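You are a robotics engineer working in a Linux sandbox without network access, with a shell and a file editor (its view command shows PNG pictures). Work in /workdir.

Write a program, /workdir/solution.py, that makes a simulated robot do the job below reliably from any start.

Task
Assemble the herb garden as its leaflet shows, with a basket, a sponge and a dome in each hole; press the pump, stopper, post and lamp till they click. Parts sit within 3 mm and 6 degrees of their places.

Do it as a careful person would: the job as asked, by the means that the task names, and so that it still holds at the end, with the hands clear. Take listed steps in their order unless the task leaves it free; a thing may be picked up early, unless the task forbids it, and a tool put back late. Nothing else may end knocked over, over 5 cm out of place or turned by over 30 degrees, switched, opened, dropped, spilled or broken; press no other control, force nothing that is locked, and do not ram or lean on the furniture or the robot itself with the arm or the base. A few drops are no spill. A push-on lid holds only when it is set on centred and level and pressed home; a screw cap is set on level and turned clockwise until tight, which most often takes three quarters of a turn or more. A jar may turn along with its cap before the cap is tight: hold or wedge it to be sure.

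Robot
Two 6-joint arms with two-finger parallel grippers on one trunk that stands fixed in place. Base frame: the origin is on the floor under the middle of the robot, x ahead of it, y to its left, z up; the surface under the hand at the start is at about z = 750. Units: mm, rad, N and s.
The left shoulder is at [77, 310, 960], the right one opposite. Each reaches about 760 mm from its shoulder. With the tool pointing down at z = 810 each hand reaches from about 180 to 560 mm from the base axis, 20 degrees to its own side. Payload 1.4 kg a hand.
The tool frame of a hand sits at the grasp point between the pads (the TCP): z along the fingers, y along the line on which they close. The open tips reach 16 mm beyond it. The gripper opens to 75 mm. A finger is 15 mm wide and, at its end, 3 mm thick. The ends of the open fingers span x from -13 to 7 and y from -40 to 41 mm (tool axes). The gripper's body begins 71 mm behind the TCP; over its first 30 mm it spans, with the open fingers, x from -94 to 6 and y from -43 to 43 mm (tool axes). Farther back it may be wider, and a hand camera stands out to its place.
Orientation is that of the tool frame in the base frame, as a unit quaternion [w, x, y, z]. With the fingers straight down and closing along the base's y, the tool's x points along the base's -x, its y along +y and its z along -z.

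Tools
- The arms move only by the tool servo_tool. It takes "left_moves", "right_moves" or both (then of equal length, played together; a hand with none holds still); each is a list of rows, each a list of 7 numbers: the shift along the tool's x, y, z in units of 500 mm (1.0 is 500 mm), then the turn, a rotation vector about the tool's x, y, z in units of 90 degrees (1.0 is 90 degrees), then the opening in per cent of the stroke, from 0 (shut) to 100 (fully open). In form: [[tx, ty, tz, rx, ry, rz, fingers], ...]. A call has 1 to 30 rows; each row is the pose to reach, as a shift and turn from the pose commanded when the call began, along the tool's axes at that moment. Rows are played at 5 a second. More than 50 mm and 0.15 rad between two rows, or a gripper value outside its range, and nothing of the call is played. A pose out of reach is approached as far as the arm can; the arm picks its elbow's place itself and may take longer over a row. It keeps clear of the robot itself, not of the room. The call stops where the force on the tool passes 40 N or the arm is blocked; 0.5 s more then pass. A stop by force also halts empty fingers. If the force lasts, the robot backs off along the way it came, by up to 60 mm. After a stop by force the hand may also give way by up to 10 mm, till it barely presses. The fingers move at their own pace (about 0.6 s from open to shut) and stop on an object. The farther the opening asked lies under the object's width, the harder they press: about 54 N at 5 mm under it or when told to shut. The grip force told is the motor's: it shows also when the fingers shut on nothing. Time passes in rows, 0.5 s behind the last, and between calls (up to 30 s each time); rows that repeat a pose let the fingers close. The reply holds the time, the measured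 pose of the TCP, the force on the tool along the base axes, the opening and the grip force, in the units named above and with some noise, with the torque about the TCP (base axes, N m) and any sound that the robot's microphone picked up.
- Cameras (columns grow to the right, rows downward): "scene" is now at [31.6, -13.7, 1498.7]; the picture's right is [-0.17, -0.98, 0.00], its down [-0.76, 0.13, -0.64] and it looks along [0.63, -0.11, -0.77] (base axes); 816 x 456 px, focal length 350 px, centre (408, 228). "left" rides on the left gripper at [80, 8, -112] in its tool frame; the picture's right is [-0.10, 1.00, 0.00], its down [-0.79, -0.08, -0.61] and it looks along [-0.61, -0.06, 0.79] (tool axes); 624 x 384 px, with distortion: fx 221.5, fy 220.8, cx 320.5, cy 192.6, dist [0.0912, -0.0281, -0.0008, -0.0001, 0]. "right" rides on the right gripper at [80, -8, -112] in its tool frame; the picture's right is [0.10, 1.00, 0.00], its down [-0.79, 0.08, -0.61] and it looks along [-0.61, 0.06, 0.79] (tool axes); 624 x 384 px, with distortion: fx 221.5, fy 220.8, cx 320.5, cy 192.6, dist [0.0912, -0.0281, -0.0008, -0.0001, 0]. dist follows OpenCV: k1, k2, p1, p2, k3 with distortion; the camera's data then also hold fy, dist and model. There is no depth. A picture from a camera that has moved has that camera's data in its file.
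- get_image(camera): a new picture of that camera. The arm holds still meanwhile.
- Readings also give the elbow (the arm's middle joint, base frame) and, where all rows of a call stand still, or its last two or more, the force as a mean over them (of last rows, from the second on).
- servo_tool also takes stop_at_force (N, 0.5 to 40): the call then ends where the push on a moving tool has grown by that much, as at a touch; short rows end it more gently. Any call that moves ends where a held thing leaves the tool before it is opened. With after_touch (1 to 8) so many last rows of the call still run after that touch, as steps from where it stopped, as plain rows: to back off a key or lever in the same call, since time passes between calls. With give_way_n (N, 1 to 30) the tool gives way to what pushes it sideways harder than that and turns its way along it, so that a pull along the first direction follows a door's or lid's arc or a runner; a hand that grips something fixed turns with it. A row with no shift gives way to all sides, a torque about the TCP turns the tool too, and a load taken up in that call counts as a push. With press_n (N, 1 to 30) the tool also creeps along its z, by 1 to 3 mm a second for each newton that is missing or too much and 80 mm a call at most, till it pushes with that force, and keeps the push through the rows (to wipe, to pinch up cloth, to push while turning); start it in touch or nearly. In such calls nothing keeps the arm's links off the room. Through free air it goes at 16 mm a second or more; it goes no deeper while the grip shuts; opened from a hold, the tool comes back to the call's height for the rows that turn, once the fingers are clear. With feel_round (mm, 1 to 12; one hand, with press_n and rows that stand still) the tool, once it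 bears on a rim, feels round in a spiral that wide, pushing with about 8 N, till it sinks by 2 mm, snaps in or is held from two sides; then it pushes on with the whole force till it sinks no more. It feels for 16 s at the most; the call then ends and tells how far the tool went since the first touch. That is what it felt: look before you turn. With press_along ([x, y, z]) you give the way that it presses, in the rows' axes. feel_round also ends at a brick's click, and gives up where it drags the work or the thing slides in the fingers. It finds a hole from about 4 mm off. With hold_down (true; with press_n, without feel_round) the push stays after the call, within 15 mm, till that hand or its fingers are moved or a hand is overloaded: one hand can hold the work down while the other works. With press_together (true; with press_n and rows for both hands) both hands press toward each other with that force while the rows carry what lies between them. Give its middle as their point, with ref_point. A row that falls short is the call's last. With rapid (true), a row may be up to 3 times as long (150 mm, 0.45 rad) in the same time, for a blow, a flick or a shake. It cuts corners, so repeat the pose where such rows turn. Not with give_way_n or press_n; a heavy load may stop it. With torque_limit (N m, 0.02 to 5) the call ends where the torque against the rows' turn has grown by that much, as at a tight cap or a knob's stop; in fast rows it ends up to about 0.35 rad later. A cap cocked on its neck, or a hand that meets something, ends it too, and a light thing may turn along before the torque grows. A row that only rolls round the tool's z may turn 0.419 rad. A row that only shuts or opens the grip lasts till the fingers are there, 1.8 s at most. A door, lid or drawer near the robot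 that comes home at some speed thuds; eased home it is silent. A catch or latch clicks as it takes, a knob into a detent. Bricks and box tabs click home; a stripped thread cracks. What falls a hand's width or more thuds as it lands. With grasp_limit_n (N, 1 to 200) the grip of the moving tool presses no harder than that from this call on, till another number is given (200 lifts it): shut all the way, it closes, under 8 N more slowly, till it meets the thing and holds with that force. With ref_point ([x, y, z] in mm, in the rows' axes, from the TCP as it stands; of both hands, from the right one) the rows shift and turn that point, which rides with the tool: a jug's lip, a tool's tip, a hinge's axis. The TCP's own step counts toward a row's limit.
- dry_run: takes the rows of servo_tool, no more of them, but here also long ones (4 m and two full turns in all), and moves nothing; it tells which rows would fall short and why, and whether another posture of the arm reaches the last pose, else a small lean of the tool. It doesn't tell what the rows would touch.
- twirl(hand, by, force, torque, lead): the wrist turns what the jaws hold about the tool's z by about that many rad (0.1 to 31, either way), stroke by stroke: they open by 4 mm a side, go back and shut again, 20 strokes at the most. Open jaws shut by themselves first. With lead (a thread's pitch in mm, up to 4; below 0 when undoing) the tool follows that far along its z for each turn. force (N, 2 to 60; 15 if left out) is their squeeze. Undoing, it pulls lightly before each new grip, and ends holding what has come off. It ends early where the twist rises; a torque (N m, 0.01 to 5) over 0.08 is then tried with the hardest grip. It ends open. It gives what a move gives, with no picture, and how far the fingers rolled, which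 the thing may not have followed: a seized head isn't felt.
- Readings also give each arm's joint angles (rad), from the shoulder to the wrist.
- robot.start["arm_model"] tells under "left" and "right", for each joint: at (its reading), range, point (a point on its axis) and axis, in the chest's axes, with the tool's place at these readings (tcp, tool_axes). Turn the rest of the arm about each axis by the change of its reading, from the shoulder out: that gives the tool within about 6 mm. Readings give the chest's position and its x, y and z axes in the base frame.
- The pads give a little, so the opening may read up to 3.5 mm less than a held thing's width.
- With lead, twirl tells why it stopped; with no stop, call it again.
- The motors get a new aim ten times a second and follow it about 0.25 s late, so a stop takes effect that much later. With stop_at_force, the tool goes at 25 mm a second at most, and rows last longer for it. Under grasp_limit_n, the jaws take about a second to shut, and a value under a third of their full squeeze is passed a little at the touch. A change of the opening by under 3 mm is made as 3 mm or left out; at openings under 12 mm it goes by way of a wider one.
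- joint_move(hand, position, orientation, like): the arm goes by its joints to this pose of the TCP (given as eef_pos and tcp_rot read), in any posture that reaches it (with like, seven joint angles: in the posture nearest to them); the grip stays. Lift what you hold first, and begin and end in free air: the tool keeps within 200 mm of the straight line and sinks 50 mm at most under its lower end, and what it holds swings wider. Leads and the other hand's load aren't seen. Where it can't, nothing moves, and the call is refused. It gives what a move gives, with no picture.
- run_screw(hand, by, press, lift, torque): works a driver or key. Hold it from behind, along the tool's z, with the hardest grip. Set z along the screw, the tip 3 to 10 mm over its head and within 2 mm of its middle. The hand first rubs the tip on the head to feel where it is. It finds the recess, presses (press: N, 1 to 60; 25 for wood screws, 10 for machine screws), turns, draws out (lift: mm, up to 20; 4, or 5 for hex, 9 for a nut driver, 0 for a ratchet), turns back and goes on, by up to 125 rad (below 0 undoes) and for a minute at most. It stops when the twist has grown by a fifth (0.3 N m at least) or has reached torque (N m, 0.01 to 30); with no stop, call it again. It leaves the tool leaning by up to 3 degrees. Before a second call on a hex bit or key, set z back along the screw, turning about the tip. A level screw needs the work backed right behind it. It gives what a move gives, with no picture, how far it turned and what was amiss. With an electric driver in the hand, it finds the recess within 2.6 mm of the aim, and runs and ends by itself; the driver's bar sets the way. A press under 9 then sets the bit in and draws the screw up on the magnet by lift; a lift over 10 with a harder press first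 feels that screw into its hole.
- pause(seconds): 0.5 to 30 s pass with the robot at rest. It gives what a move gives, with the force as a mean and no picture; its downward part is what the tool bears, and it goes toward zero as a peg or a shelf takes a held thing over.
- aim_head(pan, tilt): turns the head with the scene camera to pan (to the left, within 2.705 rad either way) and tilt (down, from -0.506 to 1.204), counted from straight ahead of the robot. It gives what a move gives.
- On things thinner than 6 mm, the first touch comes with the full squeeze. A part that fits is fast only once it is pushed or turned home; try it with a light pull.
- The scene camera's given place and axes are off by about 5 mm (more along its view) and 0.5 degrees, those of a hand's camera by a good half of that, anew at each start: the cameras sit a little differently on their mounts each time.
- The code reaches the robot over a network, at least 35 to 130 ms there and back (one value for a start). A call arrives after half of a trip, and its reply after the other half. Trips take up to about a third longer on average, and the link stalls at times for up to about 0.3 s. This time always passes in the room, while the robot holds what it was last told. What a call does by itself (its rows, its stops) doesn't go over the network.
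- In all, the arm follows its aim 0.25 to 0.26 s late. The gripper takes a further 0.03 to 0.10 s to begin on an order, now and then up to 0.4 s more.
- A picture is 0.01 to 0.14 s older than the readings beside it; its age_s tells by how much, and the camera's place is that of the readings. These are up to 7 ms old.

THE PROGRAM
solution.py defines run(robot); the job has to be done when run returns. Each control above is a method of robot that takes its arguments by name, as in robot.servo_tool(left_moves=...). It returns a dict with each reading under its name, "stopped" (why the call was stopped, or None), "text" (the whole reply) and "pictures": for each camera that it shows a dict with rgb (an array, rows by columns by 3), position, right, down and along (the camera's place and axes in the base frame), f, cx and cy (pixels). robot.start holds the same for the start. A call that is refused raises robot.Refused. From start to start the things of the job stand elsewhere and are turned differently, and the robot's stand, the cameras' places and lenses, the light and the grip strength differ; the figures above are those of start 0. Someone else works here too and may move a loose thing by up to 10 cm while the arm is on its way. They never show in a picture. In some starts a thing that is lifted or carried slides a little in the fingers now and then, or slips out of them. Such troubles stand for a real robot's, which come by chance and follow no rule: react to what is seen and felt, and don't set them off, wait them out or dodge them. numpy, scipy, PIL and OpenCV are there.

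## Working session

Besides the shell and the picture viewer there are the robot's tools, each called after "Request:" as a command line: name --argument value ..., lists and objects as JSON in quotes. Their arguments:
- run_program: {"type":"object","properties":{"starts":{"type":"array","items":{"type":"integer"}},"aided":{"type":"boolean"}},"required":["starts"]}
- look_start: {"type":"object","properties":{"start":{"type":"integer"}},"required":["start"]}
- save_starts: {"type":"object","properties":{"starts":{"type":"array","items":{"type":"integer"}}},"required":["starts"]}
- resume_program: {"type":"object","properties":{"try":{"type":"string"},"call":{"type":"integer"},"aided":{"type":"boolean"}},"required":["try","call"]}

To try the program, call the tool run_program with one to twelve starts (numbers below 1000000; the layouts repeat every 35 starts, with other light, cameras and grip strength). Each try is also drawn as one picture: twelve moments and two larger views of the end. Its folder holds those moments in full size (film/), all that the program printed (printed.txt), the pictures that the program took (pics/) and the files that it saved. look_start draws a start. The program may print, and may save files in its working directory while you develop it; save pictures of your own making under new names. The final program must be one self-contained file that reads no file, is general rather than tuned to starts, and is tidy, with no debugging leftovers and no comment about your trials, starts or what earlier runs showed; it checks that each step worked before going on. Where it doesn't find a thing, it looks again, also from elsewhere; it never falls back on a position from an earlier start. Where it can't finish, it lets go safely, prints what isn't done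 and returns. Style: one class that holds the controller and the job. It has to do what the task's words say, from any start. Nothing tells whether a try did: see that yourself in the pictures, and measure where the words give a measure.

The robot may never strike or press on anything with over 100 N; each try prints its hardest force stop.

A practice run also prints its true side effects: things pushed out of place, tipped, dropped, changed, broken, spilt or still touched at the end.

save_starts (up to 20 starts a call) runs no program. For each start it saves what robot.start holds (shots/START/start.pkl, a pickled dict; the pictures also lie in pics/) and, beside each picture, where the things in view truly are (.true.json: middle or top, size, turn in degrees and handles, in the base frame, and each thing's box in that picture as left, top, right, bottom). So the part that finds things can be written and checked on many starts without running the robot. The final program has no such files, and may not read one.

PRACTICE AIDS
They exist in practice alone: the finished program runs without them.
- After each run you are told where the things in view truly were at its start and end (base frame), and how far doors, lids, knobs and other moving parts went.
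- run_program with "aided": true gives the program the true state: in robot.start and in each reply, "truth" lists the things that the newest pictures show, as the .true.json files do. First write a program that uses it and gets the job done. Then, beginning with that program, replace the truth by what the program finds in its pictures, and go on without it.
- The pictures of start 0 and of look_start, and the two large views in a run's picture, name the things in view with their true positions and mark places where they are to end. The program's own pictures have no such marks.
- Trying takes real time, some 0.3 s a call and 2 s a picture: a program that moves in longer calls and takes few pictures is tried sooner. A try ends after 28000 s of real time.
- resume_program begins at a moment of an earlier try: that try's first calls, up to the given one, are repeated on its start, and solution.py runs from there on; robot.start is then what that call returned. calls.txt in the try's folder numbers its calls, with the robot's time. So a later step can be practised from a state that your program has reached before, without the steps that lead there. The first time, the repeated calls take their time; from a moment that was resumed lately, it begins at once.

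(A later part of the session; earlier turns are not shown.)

```bash
cd /workdir/src; head -c 28000 g_*.py
```

```text
    # ---------------------------------------------------------------------------- planning

    @staticmethod
    def grasp(thing, side, tilt):
        """The tool's pose in a part's frame when it faces the part from this side."""
        grip, angle = GRIPS[thing.kind], np.radians(tilt)
        return shift(0, grip.y, grip.tip + 6 * np.cos(angle) + 7 * abs(np.sin(angle))) @ tool(side, tilt) @ inv(PINCH)

    @staticmethod
    def alike(thing):
        """The turns about its axis that leave a part looking the same."""
        return [spin(angle) for angle in range(0, 360, KINDS[thing.kind].repeat or 15)]

    @staticmethod
    def bearing(arm, place):
        """Direction from the shoulder to a place, in degrees."""
        return np.degrees(np.arctan2(*(place - shoulder(arm.sign))[1::-1]))

    def strain(self, arm, T, lift):
        """How awkward a tool pose and the one above it are for the arm; infinite if out of reach."""
        low, high = [self.joints_for(arm, shift(z=z) @ T) for z in (0, lift)]
        free = min(leeway(low), leeway(high))
        cramped = max(0, 220 - np.linalg.norm((apply(T, -WRIST_TO_TOOL[:3, 3]) - shoulder(arm.sign))[:2])) / 20
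        return np.inf if free < .08 else 30 * max(0, .35 - free) + abs(low[5]) + 2 * abs(low[4] - np.pi / 2) + cramped

    def crowding(self, arm, T, opening, lift, ignore=()):
        """How near the open hand comes to things on its way down to T; infinite if it would touch one."""
        gap = min(self.room(arm, shift(z=z) @ T, opening, ignore=[*ignore, self.other(arm)]) for z in (0, lift / 2, lift))
        return np.inf if gap < 1 else max(0, 7 - gap)

    def best_turn(self, arm, thing, T, grasp, opening, lift):
        """Of the turns that leave the part at T looking the same, the handiest one, as (cost, turn)."""
        best = (np.inf, None)
        for cost, turned in sorted([(self.strain(arm, T @ turned @ grasp, lift), turned) for turned in self.alike(thing)],
                                   key=first):
            if cost < best[0]:
                best = min(best, (cost + self.crowding(arm, T @ turned @ grasp, opening, lift, [thing]), turned), key=first)
        return best

    def seat_turn(self, arm, thing, target, grasp, width):
        grip = GRIPS[thing.kind]
        return self.best_turn(arm, thing, shift(z=max(grip.stages[-1][0], 0)) @ target, grasp, width + 12, grip.hover + 20)

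    def plan(self, thing, target):
        """The handiest arm, grasp and turn for taking a part to the target pose, or None."""
        best = (np.inf, None)
        for tilt, arm, (side, width) in itertools.product(TILTS, self.arms, GRIPS[thing.kind].widths.items()):
            cost, grasp = max(tilt / 6, -tilt / 2) + (arm is not self.last_arm), self.grasp(thing, side, tilt)
            if cost < best[0]:
                taking, before = self.best_turn(arm, thing, self.where(thing), grasp, width + 16, 45)
                if cost + taking < best[0]:
                    putting, after = self.seat_turn(arm, thing, target, grasp, width)
                    if cost + taking + putting < best[0]:
                        best = cost + taking + putting, Record(arm=arm, grasp=before @ grasp, width=width, turn=after @ inv(before))
        return best[1]

    def choose(self, kind, base, seats):
        """The next loose part, its seat and the plan for it.

        A part that lies on the tank goes first, then the side of the last arm; far seats go before near ones.
        """
        side = self.last_arm.sign
        loose = sorted(self.loose(kind), key=lambda thing: (distance(thing.T, self.tank.T) > 150, side * thing.T[1, 3]))
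        for thing, seat in itertools.product(loose, sorted(seats, key=lambda seat: (self.where(base) @ seat)[:2, 3] @ (-1, side))):
            plan = self.plan(thing, self.where(base) @ seat)
            if plan is not None:
                plan.base, plan.seat = base, seat
                return thing, plan
        raise RuntimeError(f'no {kind} can be taken to its seat')

    def plan_press(self, thing):
        """The handiest arm for pressing on a seated part, and the tool's pose in the part's frame."""
        (top, opening), best = PRESSED[thing.kind], (np.inf, None, None)
        for tilt, arm, yaw in itertools.product(range(0, 45, 5), self.arms, range(0, 360, 30)):
            touch = shift(z=top) @ tool(yaw, tilt) @ inv(FINGERTIPS)
            cost = tilt / 4 + 2 * (arm is not self.last_arm) + self.strain(arm, self.where(thing) @ touch, 40)
            if cost < best[0]:
                best = min(best, (cost + self.crowding(arm, self.where(thing) @ touch, opening, 40, [thing]), arm, touch), key=first)
        if best[1] is None:
            raise RuntimeError(f'the {thing.kind} cannot be reached')
        return best[1:]

    def viewpoint(self, arm, place, sight, yaw, ignore=()):
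        """The handiest tool pose from about this direction that has the place at a point of sight, as (cost, pose)."""
        best = (np.inf, None)
        for tilt, off in itertools.product((12, 22, 34, 46), (0, -20, 20, -40, 40)):
            T = pose(place) @ tool(yaw + off, tilt) @ inv(sight)
            cost = tilt / 10 + abs(off) / 10 + self.strain(arm, T, 0)
            if cost < best[0] and self.room(arm, T, 75, ignore=ignore) > 25:
                best = cost, T
        return best

    # ---------------------------------------------------------------------------- looking

    def peer(self, place):
        """Looks at a place with the free hand that gets there best, else with the head."""
        options = [(*self.viewpoint(arm, place, AHEAD, self.bearing(arm, place), self.arms), arm)
                   for arm in self.arms if arm.held is None]
        _, T, arm = min(options, key=first)
        if T is None:
            return self.overview()
        self.use(arm)
        self.travel(arm, T, grip=75)
        return self.look(arm)

    def overview(self):
        for arm in self.arms:
            self.park(arm)
        return self.look(self.head)

    def seek(self, kind):
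        """Looks for the missing things of a kind, with the head and then with the hands from place to place."""
        if kind not in DARK:
            self.discover(self.overview(), [kind], [WORKSPACE])
        last = [thing.last_seen[:2, 3] for thing in self.missing(kind) if thing.last_seen is not None]
        places = last + [tray.T[:2, 3] for tray in self.all('tray')][::-1]
        around = itertools.product((260, 400, 540), range(-600, 400, 190))
        for place in places + sorted(map(np.array, around), key=lambda other: np.linalg.norm(other - (places or [0])[0])):
            if self.missing(kind):
                self.discover(self.peer(np.r_[place, TABLE + 50]), [kind], [(place, 170)])
        if self.missing(kind):
            raise RuntimeError(f'a {kind} is nowhere to be seen')

    def confirm(self, view, thing):
        """Makes sure that a loose thing is where it is thought to be. If it is not, looks round for it and raises an error."""
        self.note('confirm %s %.2f' % (thing.kind, self.likeness(view, thing)))
        if self.likeness(view, thing) > .4:
            return
        before = thing.T
        self.loosen(thing, None)
        self.discover(view, [thing.kind], [(before[:2, 3], 130)])
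        if thing.T is None:
            thing.mistaken.append(before)
        if thing.T is None or distance(thing.T, before) > 12 or np.linalg.norm(to_twist(inv(before) @ thing.T)[3:]) > .2:
            raise RuntimeError(f'the {thing.kind} is not where it was')

    def check_tank(self, eyes):
        """Looks with these cameras and makes sure that the tank has stayed in its place."""
        for eye in eyes:
            view = self.look(eye)
            matches = [thing.match for thing in (self.tank, *self.all('deck'))
                       if thing.match is not None and among(self.tank, (thing, thing.holder))]
            if max(matches, default=1) < .4 and eye is not self.head and not (eye.held and eye.held.kind in WATCHED):
                self.confirm(view, self.tank)

    def watch(self, arm, place):
        """Brings the other hand to look at a place from the side. Gives the cameras that see the place."""
        other = self.other(arm)
        T = self.viewpoint(other, place, BETWEEN_FINGERS, 80 * other.sign)[1]
        if T is None:
            return [arm, self.head]
        self.travel(other, T, grip=75)
        return [arm, other, self.head]

    def astray(self, view, thing):
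        """The pose in which a view shows a part out of its seat, or None if it sits there."""
        seated, middle = thing.T, shift(z=thing.core[1])
        self.refit(view, thing, FREE, middle)
        seen, likeness = self.where(thing), self.likeness(view, thing)
        off, thing.T = to_twist(inv(seated @ middle) @ thing.T @ middle), seated
        self.note('seated %s %.2f -> %.2f %s %s' % (thing.kind, self.likeness(view, thing), likeness, off[:3], np.degrees(off[3:])))
        tipped = np.hypot(*off[3:5]) * thing.core[0] * (thing.kind == 'deck')
        return seen if likeness < .3 or np.hypot(*off[:2]) > 4 or off[2] + tipped > GRIPS[thing.kind].proud else None

    # ---------------------------------------------------------------------------- handling

    def take(self, thing, plan):
        """Grips a thing where it stands."""
        arm, above = plan.arm, shift(z=40)
        self.use(arm)
        self.travel(arm, above @ thing.T @ plan.grasp, shake=True, grip=min(75, plan.width + 20))
        for _ in range(3):
            self.confirm(self.look(arm), thing)
            goal = thing.T @ plan.grasp
            if np.linalg.norm(self.miss(arm, above @ goal)[:2]) < 5:
                break
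            self.settle(arm, above @ goal, 2)
        self.glide(arm, goal, exact=True)
        self.note('down', arm, goal)
        if self.miss(arm, goal)[2] > 10:
            raise RuntimeError(f'the fingers met something over the {thing.kind}')
        self.squeeze(arm, 0, GRIPS[thing.kind].force)
        if not -7.5 < self.opening(arm) - plan.width < 3:
            raise RuntimeError(f'the fingers missed the {thing.kind}')
        slid = to_twist(inv(self.hand(arm) @ PINCH) @ goal @ PINCH) * (1, 0, 1, 0, 1, 0)
        plan.origin, thing.T = thing.T, PINCH @ from_twist(slid) @ inv(PINCH) @ inv(plan.grasp)
        thing.holder, arm.held, arm.hold, arm.plan = arm, thing, self.opening(arm), plan
        self.note_grip(arm)
        if thing.kind in RACKED:
            thing.shape = KINDS[thing.kind].shape

    def let_go(self, arm, height=40):
        self.relax(arm)
        self.loosen(arm.held, self.where(arm.held))
        self.squeeze(arm, min(75, arm.hold + 15))
        self.rise(arm, height)

    def put_back(self, arm):
        """Sets the held part down where it was taken from."""
        thing, place = arm.held, arm.plan.origin
        self.travel(arm, shift(z=35) @ place @ inv(thing.T), shake=True)
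        self.look(arm)
        self.settle(arm, shift(z=25) @ place @ inv(thing.T), 1.2, thing.T)
        self.glide(arm, place @ inv(thing.T))
        self.let_go(arm)

    def seat_pose(self, arm, x=0, y=0, z=0):
        """The tool's pose that has the held part this far from its seat."""
        return shift(x, y, z) @ self.where(arm.plan.base) @ arm.plan.seat @ arm.plan.turn @ inv(arm.held.T)

    def align(self, arm, eyes, x, y):
        """Brings the held part to rest just over its seat. Tells whether it hangs free there."""
        thing, grip = arm.held, GRIPS[arm.held.kind]
        for _ in range(3):
            goal = self.seat_pose(arm, x, y, grip.hover)
            self.settle(arm, goal, grip.play, thing.T)
            if self.clicked(thing) or self.miss(arm, goal, thing.T)[2] > HELD_UP:
                return False
            self.check_tank(eyes)
            self.note('hover', arm, self.seat_pose(arm, x, y, grip.hover), thing.T)
            miss = self.miss(arm, self.seat_pose(arm, x, y, grip.hover), thing.T)
            if np.hypot(*miss[:2]) < 1.5 * grip.play and miss[2] > -4:
                break
        return True

    def lower(self, arm, x, y):
        """Lowers the held part into its seat. Tells whether it went in."""
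        thing, grip, goal = arm.held, GRIPS[arm.held.kind], self.seat_pose(arm, x, y)
        for z, limit in grip.stages:
            self.glide(arm, shift(z=z) @ goal)
            self.note('in %d' % z, arm, goal, thing.T)
            miss = self.miss(arm, goal, thing.T)
            if self.clicked(thing):
                return True
            if miss[2] > limit or thing.kind == 'deck' and np.hypot(*miss[3:5]) > .015:
                return False
        if thing.kind == 'lamp':
            self.bear_down(arm, goal, thing.T, grip.proud)
        return True

    def insert(self, arm):
        """Takes the held part to its seat and lowers it into it. Where it meets a rim, it tries again a little aside."""
        thing, above, eyes = arm.held, GRIPS[arm.held.kind].hover + 15, [arm]
        self.use(arm)
        self.look(arm)
        if self.strain(arm, self.seat_pose(arm), above) == np.inf:
            self.put_back(arm)
            raise RuntimeError(f'the seat of the {thing.kind} is out of reach')
        self.travel(arm, self.seat_pose(arm, z=above + 15 * (thing.kind == 'post')), shake=True)
        if thing.kind in WATCHED:
            eyes = self.watch(arm, apply(self.where(arm.plan.base) @ arm.plan.seat, (0, 0, 22)))
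        self.check_tank(eyes)
        for x, y in GROPING:
            if self.align(arm, eyes, x, y) and self.lower(arm, x, y) or self.clicked(thing):
                return
            arm.slip = KNOCKED
            self.glide(arm, self.seat_pose(arm, x, y, above))
            self.look(arm)
        self.put_back(arm)
        raise RuntimeError(f'the {thing.kind} does not go into its seat')

    def leave_seated(self, arm):
        """Lets go of the inserted part, which from now on counts as sitting in its seat."""
        thing, seat = arm.held, self.where(arm.plan.base) @ arm.plan.seat
        height = np.clip(self.where(thing)[2, 3] - seat[2, 3], 0, GRIPS[thing.kind].proud)
        self.let_go(arm, 85 if thing.kind == 'post' else 40)
        thing.T, thing.holder, thing.drift = inv(self.tank.T) @ seat, self.tank, covariance(SEATED)
        self.forget(thing, covariance([.7, .7, .05, 1e-4, 1e-4, .005]))
        self.placed = Record(thing=thing, seat=arm.plan.seat, height=height)

    def bear_down(self, arm, goal, point, height, forces=PUSHES):
        """Pushes a frame that rides on the tool down toward its place at the goal, harder and harder until a click."""
        clicks, down = self.clicks, np.array([0, 0, -1])
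        load = np.r_[down, np.cross(goal[:3, :3] @ point[:3, 3], down)]
        bend = jacobian(arm.sign, self.joints_for(arm, goal)).T @ load / STIFFNESS
        for force in forces:
            q = self.joints_for(arm, shift(z=np.clip(self.miss(arm, goal, point)[2], 0, height)) @ goal)
            self.send(arm, self.rows_through(arm, [q + force * bend], 12))
            self.note('press %d' % force, arm, goal, point)
            if self.clicks > clicks or self.miss(arm, goal, point)[2] < -10:
                break
        self.send(arm, self.rows_through(arm, [q], 10))
        self.note('eased', arm, goal, point)

    def press(self, thing, height):
        """Presses with the fingertips on a part that stands this high in its seat."""
        arm, touch = self.plan_press(thing)
        self.use(arm)
        self.travel(arm, shift(z=height + 25) @ self.where(thing) @ touch, shake=True, grip=PRESSED[thing.kind][1])
        self.look(arm)
        goal = self.where(thing) @ touch
        self.settle(arm, shift(z=height + 10) @ goal, 1.5, FINGERTIPS)
        self.glide(arm, shift(z=height) @ goal)
        self.bear_down(arm, goal, FINGERTIPS, height, PUSHES if thing.kind in CLICKING else PUSHES[:3])
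        self.glide(arm, shift(z=height + 30) @ goal)

    def clicked(self, thing):
        return thing.kind in CLICKING and self.clicks > CLICKING.index(thing.kind)

    def secure(self, seats):
        """Checks the part just placed and presses it home. Takes its seat off the list, or counts it as loose again."""
        thing, height = self.placed.thing, self.placed.height
        seen = self.astray(self.look(self.last_arm), thing)
        if seen is not None:
            seen = self.astray(self.peer(apply(self.where(thing), (0, 0, thing.core[1]))), thing)
        centred = seen is None or np.linalg.norm((seen - self.where(thing))[:2, 3]) < 4
        if centred and thing.kind in CLICKING:
            for _ in range(2):
                if not self.clicked(thing):
                    self.press(thing, height)
            seen = None if self.clicked(thing) else self.where(thing) @ shift(z=height)
        elif centred and seen is not None and thing.kind in PRESSED:
            self.press(thing, height)
            seen = self.astray(self.look(self.last_arm), thing)
        if seen is not None:
            self.note('ASTRAY')
            self.loosen(thing, seen)
            return
        seats[:] = [seat for seat in seats if seat is not self.placed.seat]
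        if thing.kind == 'deck':
            self.tank.shape, self.tank.material, self.tank.core = COVERED_TANK, GREEN, (50, TANK_RIM)

    # ---------------------------------------------------------------------------- the tank

    def tank_way(self):
        """Poses by which the tank slides to the near end of the lane between the trays, its peg away."""
        right, left = sorted([tray.T[:2, 3] for tray in self.all('tray')], key=lambda place: place[1])
        near, lane = max(left[0] - 105, 270), (left[1] + right[1]) / 2
        now = np.r_[self.tank.T[:2, 3], wrap(heading(self.tank.T) + 90)]
        stops = [now, (near, lane + 22, 0)]
        if abs(now[2]) > 20:
            stops[1:1] = [(max(near, 340), lane, now[2]), (max(near, 340), lane, 0)]
        way = [point for a, b in zip(stops, stops[1:])
               for point in np.linspace(a, b, int(np.linalg.norm(np.subtract(a, b) * (1, 1, 2)) / 15) + 2)[1:]]
        return [shift(x, y, TABLE) @ spin(yaw - 90) for x, y, yaw in way]

    def plan_slide(self, way):
        """The grasp of the tank's peg that follows the way farthest."""
        best, seated = (0, None), [thing for thing in self.things if thing.holder is self.tank]
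        for tilt, arm, (side, width) in itertools.product(range(0, 50, 8), self.arms, GRIPS['tank'].widths.items()):
            grasp, ignore = self.grasp(self.tank, side, tilt), [self.tank, self.other(arm), *seated]
            cost = self.strain(arm, self.tank.T @ grasp, 40)
            if cost < np.inf and self.crowding(arm, self.tank.T @ grasp, 35, 40) < np.inf:
                reached = list(itertools.takewhile(lambda T: self.strain(arm, T @ grasp, 40) < np.inf
                                                   and self.room(arm, T @ grasp, 35, ignore=ignore) > 12, way))
                gain = len(reached) - (cost + tilt / 8) / 20
                best = max(best, (gain, Record(arm=arm, grasp=grasp, width=width, way=reached)), key=first)
        return best[1]

    def slide_tank(self):
        """Slides the tank by its peg to where both hands reach all of it."""
        tank = self.tank
        for _ in range(5):
            way = self.tank_way()
            if distance(tank.T, way[-1]) < 22 and abs(wrap(heading(tank.T) + 90)) < 7:
                return
            plan = self.plan_slide(way)
            if plan is None:
                return
            self.note('slide %s %d/%d' % (plan.arm.name, len(plan.way), len(way)))
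            self.take(tank, plan)
            arm, goal = plan.arm, plan.way[-1] @ inv(tank.T)
            self.send(arm, self.rows_through(arm, [self.joints_for(arm, T @ inv(tank.T)) for T in plan.way], 12))
            for _ in range(2):
                self.send(arm, self.rows_through(arm, [self.aim(arm) + .8 * (self.joints_for(arm, goal) - self.joints(arm))], 8))
                self.note('slid', arm, goal, tank.T)
            self.leave_tank(arm)
            self.confirm(self.look(arm), tank)

    def leave_tank(self, arm):
        self.let_go(arm)
        self.loosen(self.tank, shift(*self.tank.T[:2, 3], TABLE) @ spin(heading(self.tank.T)))

    # ----------------------------------------------------------------------------- the job

    def survey(self):
        """Finds the kit: the light things with the head, the small dark ones with a hand."""
        for arm in self.arms:
            self.park(arm)
        scene = self.snap(self.head)
        self.discover(scene, [kind for kind in KINDS if kind not in DARK])
        self.match(scene, self.things)
        for kind in ('tray', 'tank'):
            if self.missing(kind):
                self.seek(kind)
        for arm in (self.right, self.left):
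            self.use(arm)
            self.travel(arm, shift(330, self.tank.T[1, 3] - 130 * arm.sign, 940) @ tool(15 * arm.sign, 15), shake=True)
            self.look(arm)
        for tray in self.all('tray'):
            if any(distance(tray.T, dome.T) < 200 for dome in self.all('dome')):
                self.discover(self.peer(tray.T[:3, 3] + (75, 0, 60)), RACKED, [(tray.T[:2, 3], 145)])
        self.discover(scene, ['pump'])

    def fit(self, kind, base, seats):
        """Brings one part to one of the free seats."""
        for name in ('tank', kind):
            if self.missing(name):
                self.seek(name)
        arm = next((arm for arm in self.arms if arm.held is not None), None)
        if arm is None:
            if kind != 'lamp':
                self.slide_tank()
            thing, plan = self.choose(kind, self.all(base)[0], seats)
            self.take(thing, plan)
            arm = plan.arm
            self.rise(arm)
        if not self.clicked(arm.held):
            self.insert(arm)
        self.leave_seated(arm)

    def recover(self):
        """Brings the working hand clear of the things after a setback."""
        arm = self.last_moved
        if arm.held is self.tank:
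            self.leave_tank(arm)
        else:
            self.relax(arm)
            if arm.held is None:
                self.squeeze(arm, min(75, self.opening(arm) + 15))
            elif self.clicked(arm.held):
                return
            if self.room(arm, self.hand(arm), self.opening(arm), arm.held and (arm.held, arm.held.T)) < 20:
                self.rise(arm, 30)

    def persist(self, action, *arguments):
        """Does a thing, again after each setback up to a limit. Tells whether it was done."""
        for _ in range(5):
            try:
                if self.trouble is not None:
                    self.recover()
                action(*arguments)
                self.trouble = None
                return True
            except (RuntimeError, self.robot.Refused) as error:
                self.note('SETBACK %s' % error)
                self.trouble = error
        return False

    def withdraw(self):
        """Sets down what is still held and takes both hands clear."""
        for arm in self.arms:
            if arm.held is not None and self.clicked(arm.held):
                self.leave_seated(arm)
            elif arm.held is not None:
                self.use(arm)
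                self.put_back(arm)
        for arm in self.arms:
            self.park(arm)

    def assemble(self):
        todo = [(kind, base, list(seats)) for kind, base, seats in STEPS]
        going = self.persist(self.survey)
        for kind, base, seats in todo:
            for _ in range(len(seats) + 4):
                if going and seats:
                    going = self.persist(self.fit, kind, base, seats) and self.persist(self.secure, seats)
            going = going and not seats
        if not going:
            left = ', '.join(f'{len(seats)} x {kind}' for kind, _, seats in todo if seats)
            print(f'Not done: {left} ({self.trouble or "a part does not stay in its seat"}).')
        self.persist(self.withdraw)
```

```bash
cd /workdir/src; tail -c +28001 g_*.py
```

```text
(no output)
```

```bash
cd /workdir/src; cat b_*.py; sed -n 1,160p c_*.py | grep -n "^def \|^[A-Z_]* *=" ; cd ../dev; cat x_dev.py x_1.py build.py e.py ed.py
```

```text
# --------------------------------------------------------------------------------- shapes

# Log brightness, log red/green and log blue/green of each material, then their spreads.
# LIT stands for the brighter, upward side of a crease within one material.
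WHITE, BLACK, SLATE, GREEN, BLUE, BROWN, CLEAR, WOOD, STEEL, LIT = range(10)
TONE, SPREAD = np.split(np.float32([
    [5.3, .05, -.07, .40, .10, .12], [3.6, .08, -.08, .65, .13, .16], [4.0, .04, -.04, .60, .10, .15],
    [4.5, -.45, -.52, .60, .22, .25], [4.7, -.36, .33, .60, .22, .25], [3.7, .29, -.30, .55, .13, .17],
    [5.0, -.05, -.03, .45, .17, .17], [5.0, .24, -.43, .45, .11, .13], [4.7, .06, -.08, .50, .15, .18],
    [7.0, 0, 0, .5, 99, 99]]), 2, 1)


def circle(radius, z, x=0.0, y=0.0):
    angle = np.arange(36) * 2 * np.pi / 36
    return np.c_[x + radius * np.cos(angle), y + radius * np.sin(angle), np.full(36, float(z))]


def oblong(width, depth, z, x=0.0, y=0.0, corner=0.0):
    points = []
    for k, (a, b) in enumerate(((1, 1), (-1, 1), (-1, -1), (1, -1))):
        for angle in (np.linspace(0, 1, 6 if corner else 1) + k) * np.pi / 2:
            points.append((x + a * (width / 2 - corner) + corner * np.cos(angle),
                           y + b * (depth / 2 - corner) + corner * np.sin(angle), z))
    return np.array(points, float)


def hull(points):
    """Planes of the convex body round the points."""
    return np.unique(ConvexHull(np.reshape(points, (-1, 3))).equations.round(4), axis=0)


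def loft(rings, material, rims=None, sides=True, hole=False, crease=False, solid=True, step=3.0):
    """Edges and body of the surface through rings listed from the bottom up.

    An edge point holds its place, direction, the normals of its two faces, whether it shows as
    a crease, and its material. Of the rings, only those in rims give edges.
    """
    A = np.array(rings)
    B = np.roll(A, -1, 1)
    walls = unit(np.cross(B[:-1] - A[:-1] + B[1:] - A[1:], A[1:] - A[:-1] + B[1:] - B[:-1]))
    up = np.zeros_like(A[:1]) + (0, 0, 1)
    faces = np.concatenate([-up, -walls if hole else walls, up])
    lines = [(A[i], B[i], faces[i], faces[i + 1], crease and i == len(A) - 1)
             for i in (range(len(A)) if rims is None else rims)]
    if sides and not hole:
        lines += [(A[i], A[i + 1], np.roll(wall, 1, 0), wall, False) for i, wall in enumerate(walls)]
    edges = []
    for *line, creased in lines:
        for a, b, one, other in zip(*line):
            count = max(1, int(np.linalg.norm(b - a) / step + 0.53))
            edges += [np.r_[a + (k + .5) / count * (b - a), unit(b - a), one, other, creased, material]
                      for k in range(count)]
    thinned = A[:, ::3] if A.shape[1] > 24 else A
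    return Record(edges=np.reshape(edges, (-1, 14)), hulls=[hull(thinned)] if solid and not hole else [])


def block(width, depth, low, high, material, x=0.0, y=0.0, corner=0.0, **options):
    return loft([oblong(width, depth, z, x, y, corner) for z in (low, high)], material, **options)


def lathe(profile, material, x=0.0, y=0.0, **options):
    return loft([circle(radius, z, x, y) for radius, z in profile], material, **options)


def without(shape, x, y):
    """The shape less its edges within these ranges of x and y, where two faces run into one."""
    inside = (np.digitize(shape.edges[:, 0], x) == 1) & (np.digitize(shape.edges[:, 1], y) == 1)
    return Record(edges=shape.edges[~inside], hulls=shape.hulls, radius=shape.radius)


def frame(width, depth, wall, low, high):
    """Four walls that hide things and can be hit, but give no edges."""
    plain = dict(material=WHITE, rims=(), sides=False)
    return join(*[part for side in (-.5, .5) for part in (
        block(width - wall, wall, low, high, y=side * (depth - wall), **plain),
        block(wall, depth - wall, low, high, x=side * (width - wall), **plain))])


def join(*parts):
    edges = np.vstack([part.edges for part in parts])
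    return Record(edges=edges, hulls=[h for part in parts for h in part.hulls],
                  radius=np.linalg.norm(edges[:, :3], axis=1).max(initial=0))


3:EDGE_WEIGHT = .4  # neighbouring edge points share their errors
4:EDGE_BIAS = 1.2  # pixels by which blur and glare may swell or shrink a thing all round
7:def tone(rgb):
12:def unlike(tones, material):
17:def balance(picture):
27:def read_picture(picture, gains=1):
37:def project(view, points):
48:def in_picture(view, pixels):
52:def sample(image, pixels):
58:def hidden(points, eye, hulls, margin):
68:def clearance(points, hulls):
73:def outline(view, shape, T, covers=()):
101:def find_edges(view, line, reach):
117:def unlike_at(view, material, pixels):
122:def filling(view, material, pixels):
127:def agreement(view, line, pixels, gap):
135:def slopes(view, line, T):
144:def trusted(weight, misfit, reach):
148:def robust_step(slope, offset, weight, reach, prior, drift):
import pickle,time,os,traceback,re,copy
np.set_printoptions(suppress=True,linewidth=170,precision=1)
class Rec:
    def __init__(s,r): s.r=r; s.start=r.start; s.log=[]; s.looks=[]; s.Refused=r.Refused; s.truth=r.start.get('truth')
    def __getattr__(s,n):
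        def f(**k):
            o=getattr(s.r,n)(**k); c=dict(o)
            if o.get('truth'): s.truth=o['truth']
            c['pictures']={a:{**p,'rgb':cv2.imencode('.png',p['rgb'])[1]} for a,p in (o.get('pictures') or {}).items()}
            s.log.append((n,k,c)); return o
        return f
def overlay(g,v,sc=2):
    im=cv2.resize(np.clip(v.rgb,0,255).astype(np.uint8)[:,:,::-1],None,fx=sc,fy=sc,interpolation=cv2.INTER_CUBIC); im=(255*(im/255.)**.8).astype(np.uint8); cov=g.covers(v)
    for t in g.things:
        l=g.trace(v,t,g.in_view(v,t),cov)
        for u in l.pixels: cv2.circle(im,tuple(np.round(((u+.5)*sc-.5)*8).astype(int)),6,(0,0,255),-1,cv2.LINE_AA,3)
        if len(l.pixels): cv2.putText(im,'%s%.2f'%(t.kind[:2],t.match or 0),tuple((l.pixels.mean(0)*sc).astype(int)),0,.4,(0,255,255),1)
    return im
CENTRE=dict(tank=(0,15,48.5),pump=(0,0,21),deck=(0,0,13.5),stopper=(0,0,10),basket=(0,0,24),sponge=(0,0,27.5),dome=(0,0,18),post=(0,0,91),lamp=(0,-46.3,14))
LOG=open('dev.txt','w')
def say(*a): print(*a,file=LOG,flush=True)
def tw(x): return '[%5.1f %5.1f %5.1f | %4.1f %4.1f %4.1f]'%(*x[:3],*np.degrees(x[3:]))
class Dev(HerbGarden):
    def n(s): return len(s.robot.log)+getattr(s,'base',0)
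    def note(s,what,arm=None,goal=None,point=PINCH):
        if arm is None: return say('%3d %s'%(s.n(),what))
        r=s.reading; snd=[r.get('heard','')]
        say('%3d %-10s'%(s.n(),what),arm.name[0],tw(s.miss(arm,goal,point)),'F',np.array(r[arm.name+'_force']),'op %.1f'%s.opening(arm),r['stopped'] or '',*snd,s.err(arm.held))
    def true(s,t):
        c=apply(s.where(t),CENTRE[t.kind]); m=[np.array(x['centre']) for x in s.robot.truth or [] if t.kind==x['name'].split()[-1] or t.kind=='lamp' and 'lamp' in x['name'] and 'post' not in x['name']]
        return min([c-x for x in m],key=np.linalg.norm) if m else None
    def err(s,t):
        if t is None or not s.robot.truth or t is s.tank: return ''
        a,b=s.true(t),s.true(s.tank)
        return '' if a is None or b is None else 'ERR %s'%(a-b)
    def astray(s,v,t):
        r=super().astray(v,t); say('    true seat-part',s.err(t)); return r
    def send(s,arm,joints,grip=None,**o):
        try: super().send(arm,joints,grip,**o)
        finally:
            if s.reading.get('heard'): say('%3d HEARD'%s.n(),repr(s.reading['heard']))
            if s.reading['stopped']: say('%3d STOP'%s.n(),s.reading['stopped'])
            if 'of reach' in s.reading['text']: say('%3d REACH'%s.n(),s.reading['text'].split('of reach')[1][30:150].replace('\n',' '))
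    def refit(s,v,t,sp,fr):
        b=t.T; l=s.likeness(v,t); ok=super().refit(v,t,sp,fr)
        if ok: say('%3d REFIT'%s.n(),t.kind,'%.2f -> %.2f'%(l,s.likeness(v,t)),tw(to_twist(inv(b@fr)@t.T@fr)))
        return ok
    def find(s,v,t,c):
        ok=super().find(v,t,c); say('%3d  find'%s.n(),t.kind,('%.2f %s %.0f/%.0f'%(t.match,t.T[:3,3],heading(t.T),lean(t.T))) if ok else 'none'); return ok
    def discover(s,v,kinds,areas=None):
        t=time.time(); super().discover(v,kinds,areas); cv2.imwrite('v%03d.jpg'%(s.n()+1000),overlay(s,v),[1,85]); say('    discover %.1fs'%(time.time()-t))
    def match(s,v,things):
        held=v.eye.held or s.last_arm.held; b=held and s.where(held); h0=v.T; bt=held and held.T; ok=super().match(v,things)
        cv2.imwrite('v%03d.jpg'%s.n(),overlay(s,v),[1,85])
        s.robot.looks.append(Record(n=len(s.robot.log),eye=v.eye.name,T=v.T,ok=ok,mount=getattr(v.eye,'mount',None),opening=getattr(v,'opening',0),q=getattr(v,'q',None),gains=np.mean(v.eye.gains,0),
            things=[Record(i=i,kind=t.kind,ep=getattr(t,'ep',0),T=s.in_view(v,t),match=t.match,held=t.holder is v.eye,seated=t.holder is s.tank and t.holder is not None,plain=t.shape is KINDS[t.kind].shape) for i,t in enumerate(s.kit) if among(t,s.things)]))
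        d=np.r_[v.T[:3,3]-h0[:3,3],to_twist(v.T@inv(h0))[3:]]
        say('%3d  look'%s.n(),v.eye.name[0],'' if ok else 'FAILED',tw(d),('held %s %.2f w%s'%(tw(to_twist(inv(PINCH)@held.T@inv(bt)@PINCH)),held.match or 0,(s.where(held)-b)[:3,3])) if held else '',
            ' '.join('%s%02d'%(t.kind[:2],100*t.match) for t in s.things if t.match is not None and (t.match<.45 or t.kind=='tank' or t.holder is not None)))
        return ok
    def forget(s,t,d): t.ep=getattr(t,'ep',0)+1; super().forget(t,d)
    def plan(s,thing,target):
        t=time.time(); p=super().plan(thing,target)
        if p: 
            A=s.where(thing)@p.grasp; B=target@p.turn@p.grasp
            say('%3d PLAN'%s.n(),thing.kind,p.arm.name,'at',s.where(thing)[:3,3],'to',target[:3,3],'yaw %.0f -> %.0f tilt %.0f %.0f'%(wrap(heading(A)+180),wrap(heading(B)+180),180-lean(A),180-lean(B)),'%.1fs'%(time.time()-t))
        else: say('NO PLAN',thing.kind)
        return p
    def fit(s,kind,base,seats):
        s.todo=(kind,len(seats)); s.free=seats; s.save(kind); super().fit(kind,base,seats)
    def plan_press(s,t):
        a,T=super().plan_press(t); A=s.where(t)@T; say('%3d PRESS'%s.n(),t.kind,a.name,'yaw %.0f tilt %.0f'%(wrap(heading(A)+180),180-lean(A))); return a,T
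    def save(s,name):
        r=s.robot; s.robot=None; d=dict(s.__dict__); d.pop('survey',0); s.robot=r; d['base']=s.n(); pickle.dump(d,open('state_%d_%s.pkl'%(s.n(),name),'wb'))
    def load(s,f):
        r=s.robot; s.__dict__.update(pickle.load(open(f,'rb'))); s.robot=r; s.reading={**s.reading,**r.start}
        for t in s.kit:
            k=KINDS[t.kind]; near=[x for x in (k.shape,RACKED.get(t.kind),COVERED_TANK if t.kind=='tank' else None) if x is not None]
            t.shape=min(near,key=lambda x:abs(len(x.edges)-len(t.shape.edges))+100*abs(len(x.hulls)-len(t.shape.hulls)))
        i=[k for k,_,_ in STEPS].index(s.todo[0]); STEPS[:]=[(STEPS[i][0],STEPS[i][1],s.free)]+STEPS[i+1:]; s.survey=lambda:None
    def __getstate__(s): return s.__dict__
def run(robot):
    r=Rec(robot); g=Dev(r)
    try: job(g)
    except Exception: traceback.print_exc(file=LOG); traceback.print_exc()
    LOG.flush(); pickle.dump((robot.start,r.log),open('log.pkl','wb')); pickle.dump(r.looks,open('looks.pkl','wb'))
def job(g):
    g.assemble()
    g.overview()
import glob,sys
s=''.join(open(f).read() for f in sorted(glob.glob('/workdir/src/[a-y]_*.py')))
if len(sys.argv)>1: s+='\n'+''.join(open('/workdir/dev/'+f).read() for f in sys.argv[1:])
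else: s+=open('/workdir/src/z_run.py').read()
compile(s,'solution.py','exec'); open('/workdir/solution.py','w').write(s); print(s.count('\n'),'lines')
from ed import *
sub('g',"""        raise RuntimeError(f'the {thing.kind} does not go into its seat')""","""        self.put_back(arm)
        raise RuntimeError(f'the {thing.kind} does not go into its seat')""")
def sub(f,a,b,n=1):
    f='/workdir/src/'+{'a':'a_geometry','b':'b_shapes','c':'c_camera','d':'d_kit','e':'e_see','f':'f_move','g':'g_hands','h':'h_job'}.get(f,f)+'.py'
    s=open(f).read(); assert s.count(a)>=1,(f,a); open(f,'w').write(s.replace(a,b,n))
def between(f,a,b,new):
    f='/workdir/src/'+{'a':'a_geometry','b':'b_shapes','c':'c_camera','d':'d_kit','e':'e_see','f':'f_move','g':'g_hands','h':'h_job'}.get(f,f)+'.py'
    s=open(f).read(); i=s.index(a); j=s.index(b,i) if b else len(s); open(f,'w').write(s[:i]+new+s[j:])
```

```bash
cd /workdir/dev; cat mc.py tr.py ins.py fin3.py s.py p.sh; ls /workdir /workdir/tries 2>/dev/null | head -40; nproc
```

```text
from lib import *
import sys,re,__main__,collections
from multiprocessing import Pool
__main__.Record=Record
class G(HerbGarden):
    def __init__(s): pass
    def note(s,*a): pass
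def one(f):
    g=G(); g.__dict__.update(pickle.load(open(f,'rb'))); kind=g.todo[0]; base=[b for k,b,_ in STEPS if k==kind][0]; rng=np.random.default_rng(0); out=[]
    if any(a.held for a in g.arms) or not g.loose(kind) or g.tank.T is None or not g.all(base): return []
    if kind=='pump': g.tank.T=g.tank_way()[-1]
    for trial in range(9):
        t=g.loose(kind)[0]; T0=t.T
        if trial:
            if kind in RACKED: break
            for _ in range(200):
                a=rng.uniform(0,6.3); t.T=shift(*(rng.uniform(30,100)*np.array([np.cos(a),np.sin(a)])),0)@T0
                pts=apply(t.T,t.shape.edges[::3,:3])
                if (g.floor(pts)==774).all() and all(clearance(apply(inv(g.where(o)),pts),o.shape.hulls)>6 for o in g.things if o is not t and o.shape.hulls): break
            else: t.T=T0; continue
        ok=any(g.plan(t,g.where(g.all(base)[0])@seat) for seat in g.free)
        out.append((kind,trial>0,ok,f.split('/')[-2][-3:],t.T[:2,3].round(),round(heading(t.T)))); t.T=T0
    return out
fs=[]
for d in sorted(glob.glob('/workdir/runs/'+sys.argv[1]+'*')):
    seen={}
    for f in sorted(glob.glob(d+'/state_*'),key=lambda f:int(f.split('_')[-2])): seen.setdefault(f.split('_')[-1],f)
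    fs+=seen.values()
R=[r for o in Pool(4).map(one,fs) for r in o]; c=collections.Counter((r[0],r[1],r[2]) for r in R)
for k in KINDS:
    if c[k,False,True]: print(k,'plain',c[k,False,True],c[k,False,False],'moved',c[k,True,True],c[k,True,False],[(r[3],*r[4].astype(int).tolist(),r[5]) for r in R if r[0]==k and not r[2]][:7])
from lib import *
import sys
from multiprocessing import Pool
class R:
    def __init__(s,st,log): s.start=st; s.log=log; s.i=0; s.Refused=KeyError
    def get_image(s,camera):
        c=[c for n,k,c in s.log if n=='get_image'][0]; p=dict(c['pictures']['scene']); p['rgb']=cv2.imdecode(p['rgb'],1); return {'pictures':{'scene':p}}
class G(HerbGarden):
    def note(s,*a): pass
exec(os.environ.get('PATCH',''))
def setup(d):
    st,log=pickle.load(open(d+'/log.pkl','rb')); i=[n for n,k,c in log].index('get_image'); g=G(R(st,log)); g.reading=log[i-1][2]; return g,g.snap(g.head),st
def one(d):
    g,v,st=setup(d); g.discover(v,['tray']); return d[-3:],[(round(t.match,2),round(heading(t.T))%180) for t in g.all('tray')]
if __name__=='__main__':
  if len(sys.argv)>2:
    g,v,st=setup(glob.glob('/workdir/runs/'+sys.argv[1])[0]); t=g.missing('tray')[0]; c=sorted([x for x in g.search(v,t,*WORKSPACE) if x[1][1,3]>0],key=first,reverse=True)
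    for sc,T in c[:8]:
        t.T=T; l0=g.likeness(v,t); g.match_one(v,t,covariance(UNSURE,level(T))); print('%.2f'%sc,T[:2,3],round(heading(T)),'%.2f -> %.2f'%(l0,g.likeness(v,t)),t.T[:2,3],round(heading(t.T),1))
  else:
    out=Pool(4).map(one,[d for d in sorted(glob.glob('/workdir/runs/'+sys.argv[1]+'*')) if os.path.exists(d+'/log.pkl')])
    print(len(out),'min',min(m for _,o in out for m,_ in o),'bad',[o for o in out if len(o[1])<2 or any(abs(h-90)>2 for _,h in o[1])])
import glob,re,sys,numpy as np,collections
np.set_printoptions(suppress=True,precision=1,linewidth=200)
D=collections.defaultdict(list)
for d in sorted(glob.glob('/workdir/runs/'+sys.argv[1]+'*')):
    kind=None; hov=None
    for l in open(d+'/dev.txt'):
        if ' PLAN ' in l: kind=l.split()[2]
        m=re.match(r' *(\d+) (hover|in -?\d+) +([lr]) \[([^|]*)\|([^\]]*)\] F \[([^\]]*)\].*?(?:ERR \[([^\]]*)\])?\s*$',l)
        if m:
            v=np.array(m[4].split(),float); e=np.array(m[7].split(),float) if m[7] else np.full(3,np.nan)
            if m[2]=='hover': hov=v
            else: D[kind,m[2]].append([*v,*(v[:2]-hov[:2]),*e,*hov[:2],float(m[6].split()[2])])
for k,v in D.items():
    v=np.array(v); r=np.hypot(v[:,0],v[:,1])
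    print(k,len(v),'xy',v[:,:2].mean(0),v[:,:2].std(0),'r90/max',np.percentile(r,[90,100]),'z',np.percentile(v[:,2],[0,10,50,90,100]),'drift sd',v[:,3:5].std(0),'hov sd',v[:,8:10].std(0),'ERR',np.nanmean(v[:,5:8],0),np.nanstd(v[:,5:8],0))
# end state against the places, from the logged truth
import pickle,glob,numpy as np,sys
for d in sorted(glob.glob('/workdir/runs/'+sys.argv[1]+'*')):
    st,log=pickle.load(open(d+'/log.pkl','rb')); tr=[c['truth'] for _,_,c in log if c.get('truth')]
    L=open(d+'/dev.txt').read(); snaps=L.count("HEARD 'snap'"); last=[l for l in L.split('\n') if ' look s' in l][-1]
    s='%s snaps %d calls %d %s '%(d.split('_')[-1],snaps,len(log),[w for w in last.split() if w[:2]=='la'])
    if tr:
        t=tr[-1]; deck=[x for x in t if 'deck' in x['name']][0]; a=np.radians(deck['yaw']); R=np.array([[np.cos(a),np.sin(a)],[-np.sin(a),np.cos(a)]])
        for k,z in (('basket',811),('sponge',818),('dome',841)):
            e=[(np.linalg.norm(np.abs(R@(np.subtract(x['centre'],deck['centre'])[:2]))-(66,29)),x['centre'][2]-z,x['tilt']) for x in t if k in x['name']]
            s+='| %s xy %.1f z %d tilt %d '%(k,*np.abs(e).max(0))
    print(s)
import sys,glob,re
pat=sys.argv[2] if len(sys.argv)>2 else r'REFIT|ASTRAY|SETBACK|STOP|NO PLAN|Traceback|Error|REACH|thud|pop'
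w=int(sys.argv[3]) if len(sys.argv)>3 else 110
for d in sorted(glob.glob('/workdir/runs/'+sys.argv[1]+'*')):
    L=[l.rstrip() for l in open(d+'/dev.txt')]; print('==',d.split('/')[-1],'snaps',sum('HEARD' in l and 'snap' in l for l in L),'hovers',sum(' hover ' in l for l in L))
    out=[re.sub(r' +',' ',l)[:w] for l in L if re.search(pat,l)]
    prev=None
    for l in out[:int(sys.argv[4]) if len(sys.argv)>4 else 30]:
        if l!=prev: print(l)
        prev=l
#!/bin/bash
awk -v a=$2 -v b=$3 '{n=$1+0; if(n>0)c=n} c>=a&&c<=b' /workdir/runs/$1*/dev.txt | grep -vE "${4:-zzzz}" | sed 's/  */ /g' | cut -c1-${5:-140} | head -70
/workdir:
dev
pics
runs
shots
solution.py
src
src_old1
src_old2
src_old3
start0
2
```

```bash
cd /workdir; ls runs | tail -30; ls runs/021_start129 | head -20
```

```text
018_start112
018_start113
018_start114
018_start115
018_start116
019_start117
019_start118
019_start119
019_start120
019_start121
019_start122
019_start123
019_start124
019_start125
019_start126
019_start127
019_start128
020_start126
021_start129
021_start130
021_start131
021_start132
021_start133
021_start134
021_start135
021_start136
021_start137
021_start138
021_start139
021_start140
calls.txt
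dev.txt
film
film.png
log.pkl
looks.pkl
pics
printed.txt
solution.py
state_11_pump.pkl
state_124_deck.pkl
state_142_stopper.pkl
state_173_basket.pkl
state_196_basket.pkl
state_215_basket.pkl
state_231_basket.pkl
state_249_sponge.pkl
state_268_sponge.pkl
state_291_sponge.pkl
state_308_sponge.pkl
```

View /workdir/start0/pics/000_scene.png

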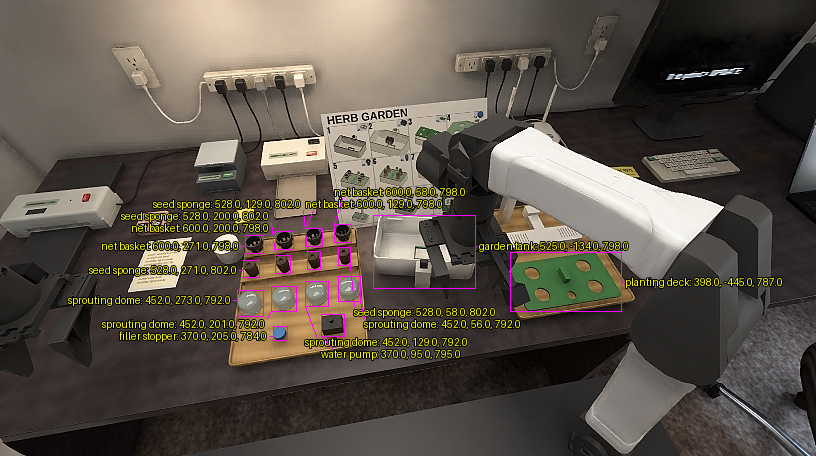

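```bash
cd /workdir/dev; cat lib.py; python3 ins.py '0[12][891]' | cut -c1-230; ./p.sh 021_start130 300 380 'zzz' 150 | grep -A14 'PLAN dome' | head -34
```

```text
import glob,pickle,os,sys
os.environ['OPENBLAS_NUM_THREADS']='1'
sys.path.insert(0,'/workdir/dev')
_src=''.join(open(f).read() for f in sorted(glob.glob('/workdir/src/[a-y]_*.py'))); _f='/tmp/all%d.py'%(os.getpid()%50); open(_f,'w').write(_src); exec(compile(_src,_f,'exec'))
np.set_printoptions(suppress=True,linewidth=170,precision=2)
def canvas(v,sc=2,g=.7):
    im=cv2.resize(np.clip(v.rgb,0,255).astype(np.uint8)[:,:,::-1],None,fx=sc,fy=sc,interpolation=cv2.INTER_CUBIC)
    return (255*(im/255.)**g).astype(np.uint8)
def dots(im,uv,sc,col=(0,0,255),r=8):
    for u in uv: cv2.circle(im,tuple(np.round(((u+.5)*sc-.5)*8).astype(int)),r,col,-1,cv2.LINE_AA,3)
('pump', 'in -2') 44 xy [ 0.4 -0. ] [1.1 1.1] r90/max [2.6 5.3] z [-0.6  1.3  1.9  5.7  7.3] drift sd [1.2 1.4] hov sd [0.4 0.5] ERR [-0.1  0.2  0.2] [0.8 0.7 0.8]
('deck', 'in -4') 34 xy [0.6 0.5] [0.5 0.5] r90/max [1.6 1.6] z [-1.4 -1.1 -0.6  0.1  1.5] drift sd [0.8 0.7] hov sd [0.5 0.4] ERR [ 1.2  0.5 -1.3] [0.6 0.7 0.8]
('stopper', 'in -1') 49 xy [ 0.6 -0.6] [1.  1.4] r90/max [3.1 4.3] z [-0.8  0.2  2.6  7.   8.9] drift sd [1.1 1.4] hov sd [0.4 0.4] ERR [ 0.3 -0.1 -0.9] [0.9 1.  1. ]
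('basket', 'in 26') 134 xy [-0.1 -0.7] [0.8 0.9] r90/max [2.1 2.9] z [23.4 24.8 26.9 29.1 31.4] drift sd [1.1 1.2] hov sd [0.7 0.7] ERR [-0.4  0.2  0.1] [1.2 1.2 1. ]
('basket', 'in 2') 134 xy [ 0.1 -0.3] [0.8 0.8] r90/max [1.8 2.9] z [0.5 2.  3.8 5.6 7.1] drift sd [0.9 1.1] hov sd [0.7 0.7] ERR [-0.4  0.1  0.1] [1.1 1.1 1.1]
('sponge', 'in 36') 135 xy [ 0.2 -0.5] [1.9 1.1] r90/max [ 2.2 16.7] z [30.9 34.3 37.  39.7 46.2] drift sd [2.1 1.4] hov sd [0.6 0.7] ERR [ 1.1 -0.8 -1. ] [3.4 2.9 2. ]
('sponge', 'in 10') 133 xy [ 0.7 -1.1] [3.8 3.3] r90/max [ 2.9 29.3] z [ 6.9  8.8 11.1 14.  29.4] drift sd [3.8 3.4] hov sd [0.6 0.7] ERR [ 1.5 -1.1 -1.7] [4.6 3.9 3.6]
('dome', 'in 1') 141 xy [ 0.6 -0.5] [1.8 1.2] r90/max [4.1 8.7] z [-0.2  0.6  2.7  9.9 13.7] drift sd [1.9 1.4] hov sd [0.5 0.5] ERR [-0.4 -0.2  0.1] [1.4 1.1 1.3]
('post', 'in 12') 26 xy [-0.1 -0.2] [0.5 0.6] r90/max [1.3 1.7] z [ 9.7 11.1 12.6 13.7 17.7] drift sd [0.7 1. ] hov sd [0.5 0.5] ERR [ 0.1 -0.5  0.7] [0.6 1.2 3.4]
('post', 'in 3') 26 xy [-0.1  0.1] [0.6 0.4] r90/max [1. 2.] z [ 1.6  2.1  3.3  5.2 15.1] drift sd [0.8 0.6] hov sd [0.5 0.5] ERR [-0.1 -0.2  0.5] [0.7 1.2 3. ]
('lamp', 'in 12') 25 xy [-0.1  0.1] [0.4 0.4] r90/max [0.9 1. ] z [14.2 14.7 15.4 17.3 18.3] drift sd [0.4 0.8] hov sd [0.5 0.5] ERR [nan nan nan] [nan nan nan]
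('lamp', 'in 5') 25 xy [3.2 0.4] [1.6 0.5] r90/max [5.3 6.3] z [11.5 12.1 13.  13.8 14.7] drift sd [1.8 0.6] hov sd [0.5 0.5] ERR [nan nan nan] [nan nan nan]
301 PLAN dome left at [406.1 224.3 774. ] to [303.4 -98.7 823.6] yaw -60 -> -31 tilt 18 18 0.2s
303 look l [ 0.7 1.4 2.8 | -0.0 -0.2 -0.1] ta80
303 confirm dome 0.84
304 down l [ 0.4 -0.2 0.3 | 0.1 -0.1 0.1] F [-0.4 0.7 1.3] op 66.9 
307 look l [ 0.2 1.0 -0.2 | 0.0 0.0 0.1] held [ -0.6 0.0 -0.3 | 0.0 0.2 0.0] 0.90 w[0.5 0.7 0.2] ta66 do89
309 look l [ -2.5 -1.1 -1.9 | 0.2 -0.1 0.0] held [ -0.0 -0.0 0.1 | 0.0 -0.0 -0.0] 0.84 w[-2.4 -0.8 -2. ] ta78 de70 st96 do83 do62 do79 ba58
311 look l [ 0.1 -0.2 -0.3 | -0.0 0.0 0.0] held [ -0.0 -0.0 0.1 | 0.0 0.0 -0.0] 0.81 w[ 0.1 -0.2 -0.4] ta80 de75 st95 do80 do62 do81 ba27
311 hover l [ 0.3 0.1 -1.9 | 0.2 0.2 0.3] F [-1.4 0.9 -0.2] op 46.9 ERR [-0.5 0.6 0.2]
312 in 1 l [ 1.4 -3.4 10.1 | -0.6 -0.3 -0.2] F [ 3.8 -5.3 6.6] op 46.9 ERR [-1.6 0.3 -0.7]
314 look l [ 0.2 -0.2 -0.1 | 0.0 -0.0 -0.1] held [ -0.0 -0.0 0.1 | 0.0 0.2 -0.0] 0.76 w[ 0.2 -0.3 -0.1] ta79 de68 st95 do76 do62 do79 ba47
316 look l [ 0.2 0.3 -0.0 | -0.0 -0.1 0.0] held [ -0.1 -0.0 -0.0 | 0.0 0.3 0.0] 0.77 w[0.3 0.3 0.2] ta80 de70 st93 do77 do58 do83 ba30
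316 hover l [ -0.2 -0.4 1.3 | -0.2 0.0 -0.3] F [ 0.2 -2.6 0.3] op 46.9 ERR [-0.9 -0.7 -0.5]
317 in 1 l [ 2.6 -2.4 7.2 | -0.4 -0.5 -0.2] F [ 1.5 -2.1 5.4] op 46.9 ERR [-0.3 0.3 -1.7]
319 look l [ 0.4 0.2 -0.2 | 0.1 -0.0 -0.0] held [ 0.2 -0.0 0.2 | 0.0 0.2 -0.0] 0.63 w[ 0.3 0.4 -0.5] ta79 de73 st95 do62 do60 do78 ba51
325 look l [ -0.6 -0.4 0.3 | -0.0 -0.0 -0.1] held [ 0.0 -0.0 0.1 | 0.0 0.2 0.0] 0.60 w[-0.7 -0.6 0.3] ta81 de72 st95 do60 do44 do83 ba27/workdir/dev/ins.py:15: RuntimeWarning: Mean of empty slice
  print(k,len(v),'xy',v[:,:2].mean(0),v[:,:2].std(0),'r90/max',np.percentile(r,[90,100]),'z',np.percentile(v[:,2],[0,10,50,90,100]),'drift sd',v[:,3:5].std(0),'hov sd',v[:,8:10].std(0),'ERR',np.nanmean(v[:,5:8],0),np.nanstd(v[:,5:8],0))
numpy/lib/_nanfunctions_impl.py:2015: RuntimeWarning: Degrees of freedom <= 0 for slice.
  var = nanvar(a, axis=axis, dtype=dtype, out=out, ddof=ddof,
```

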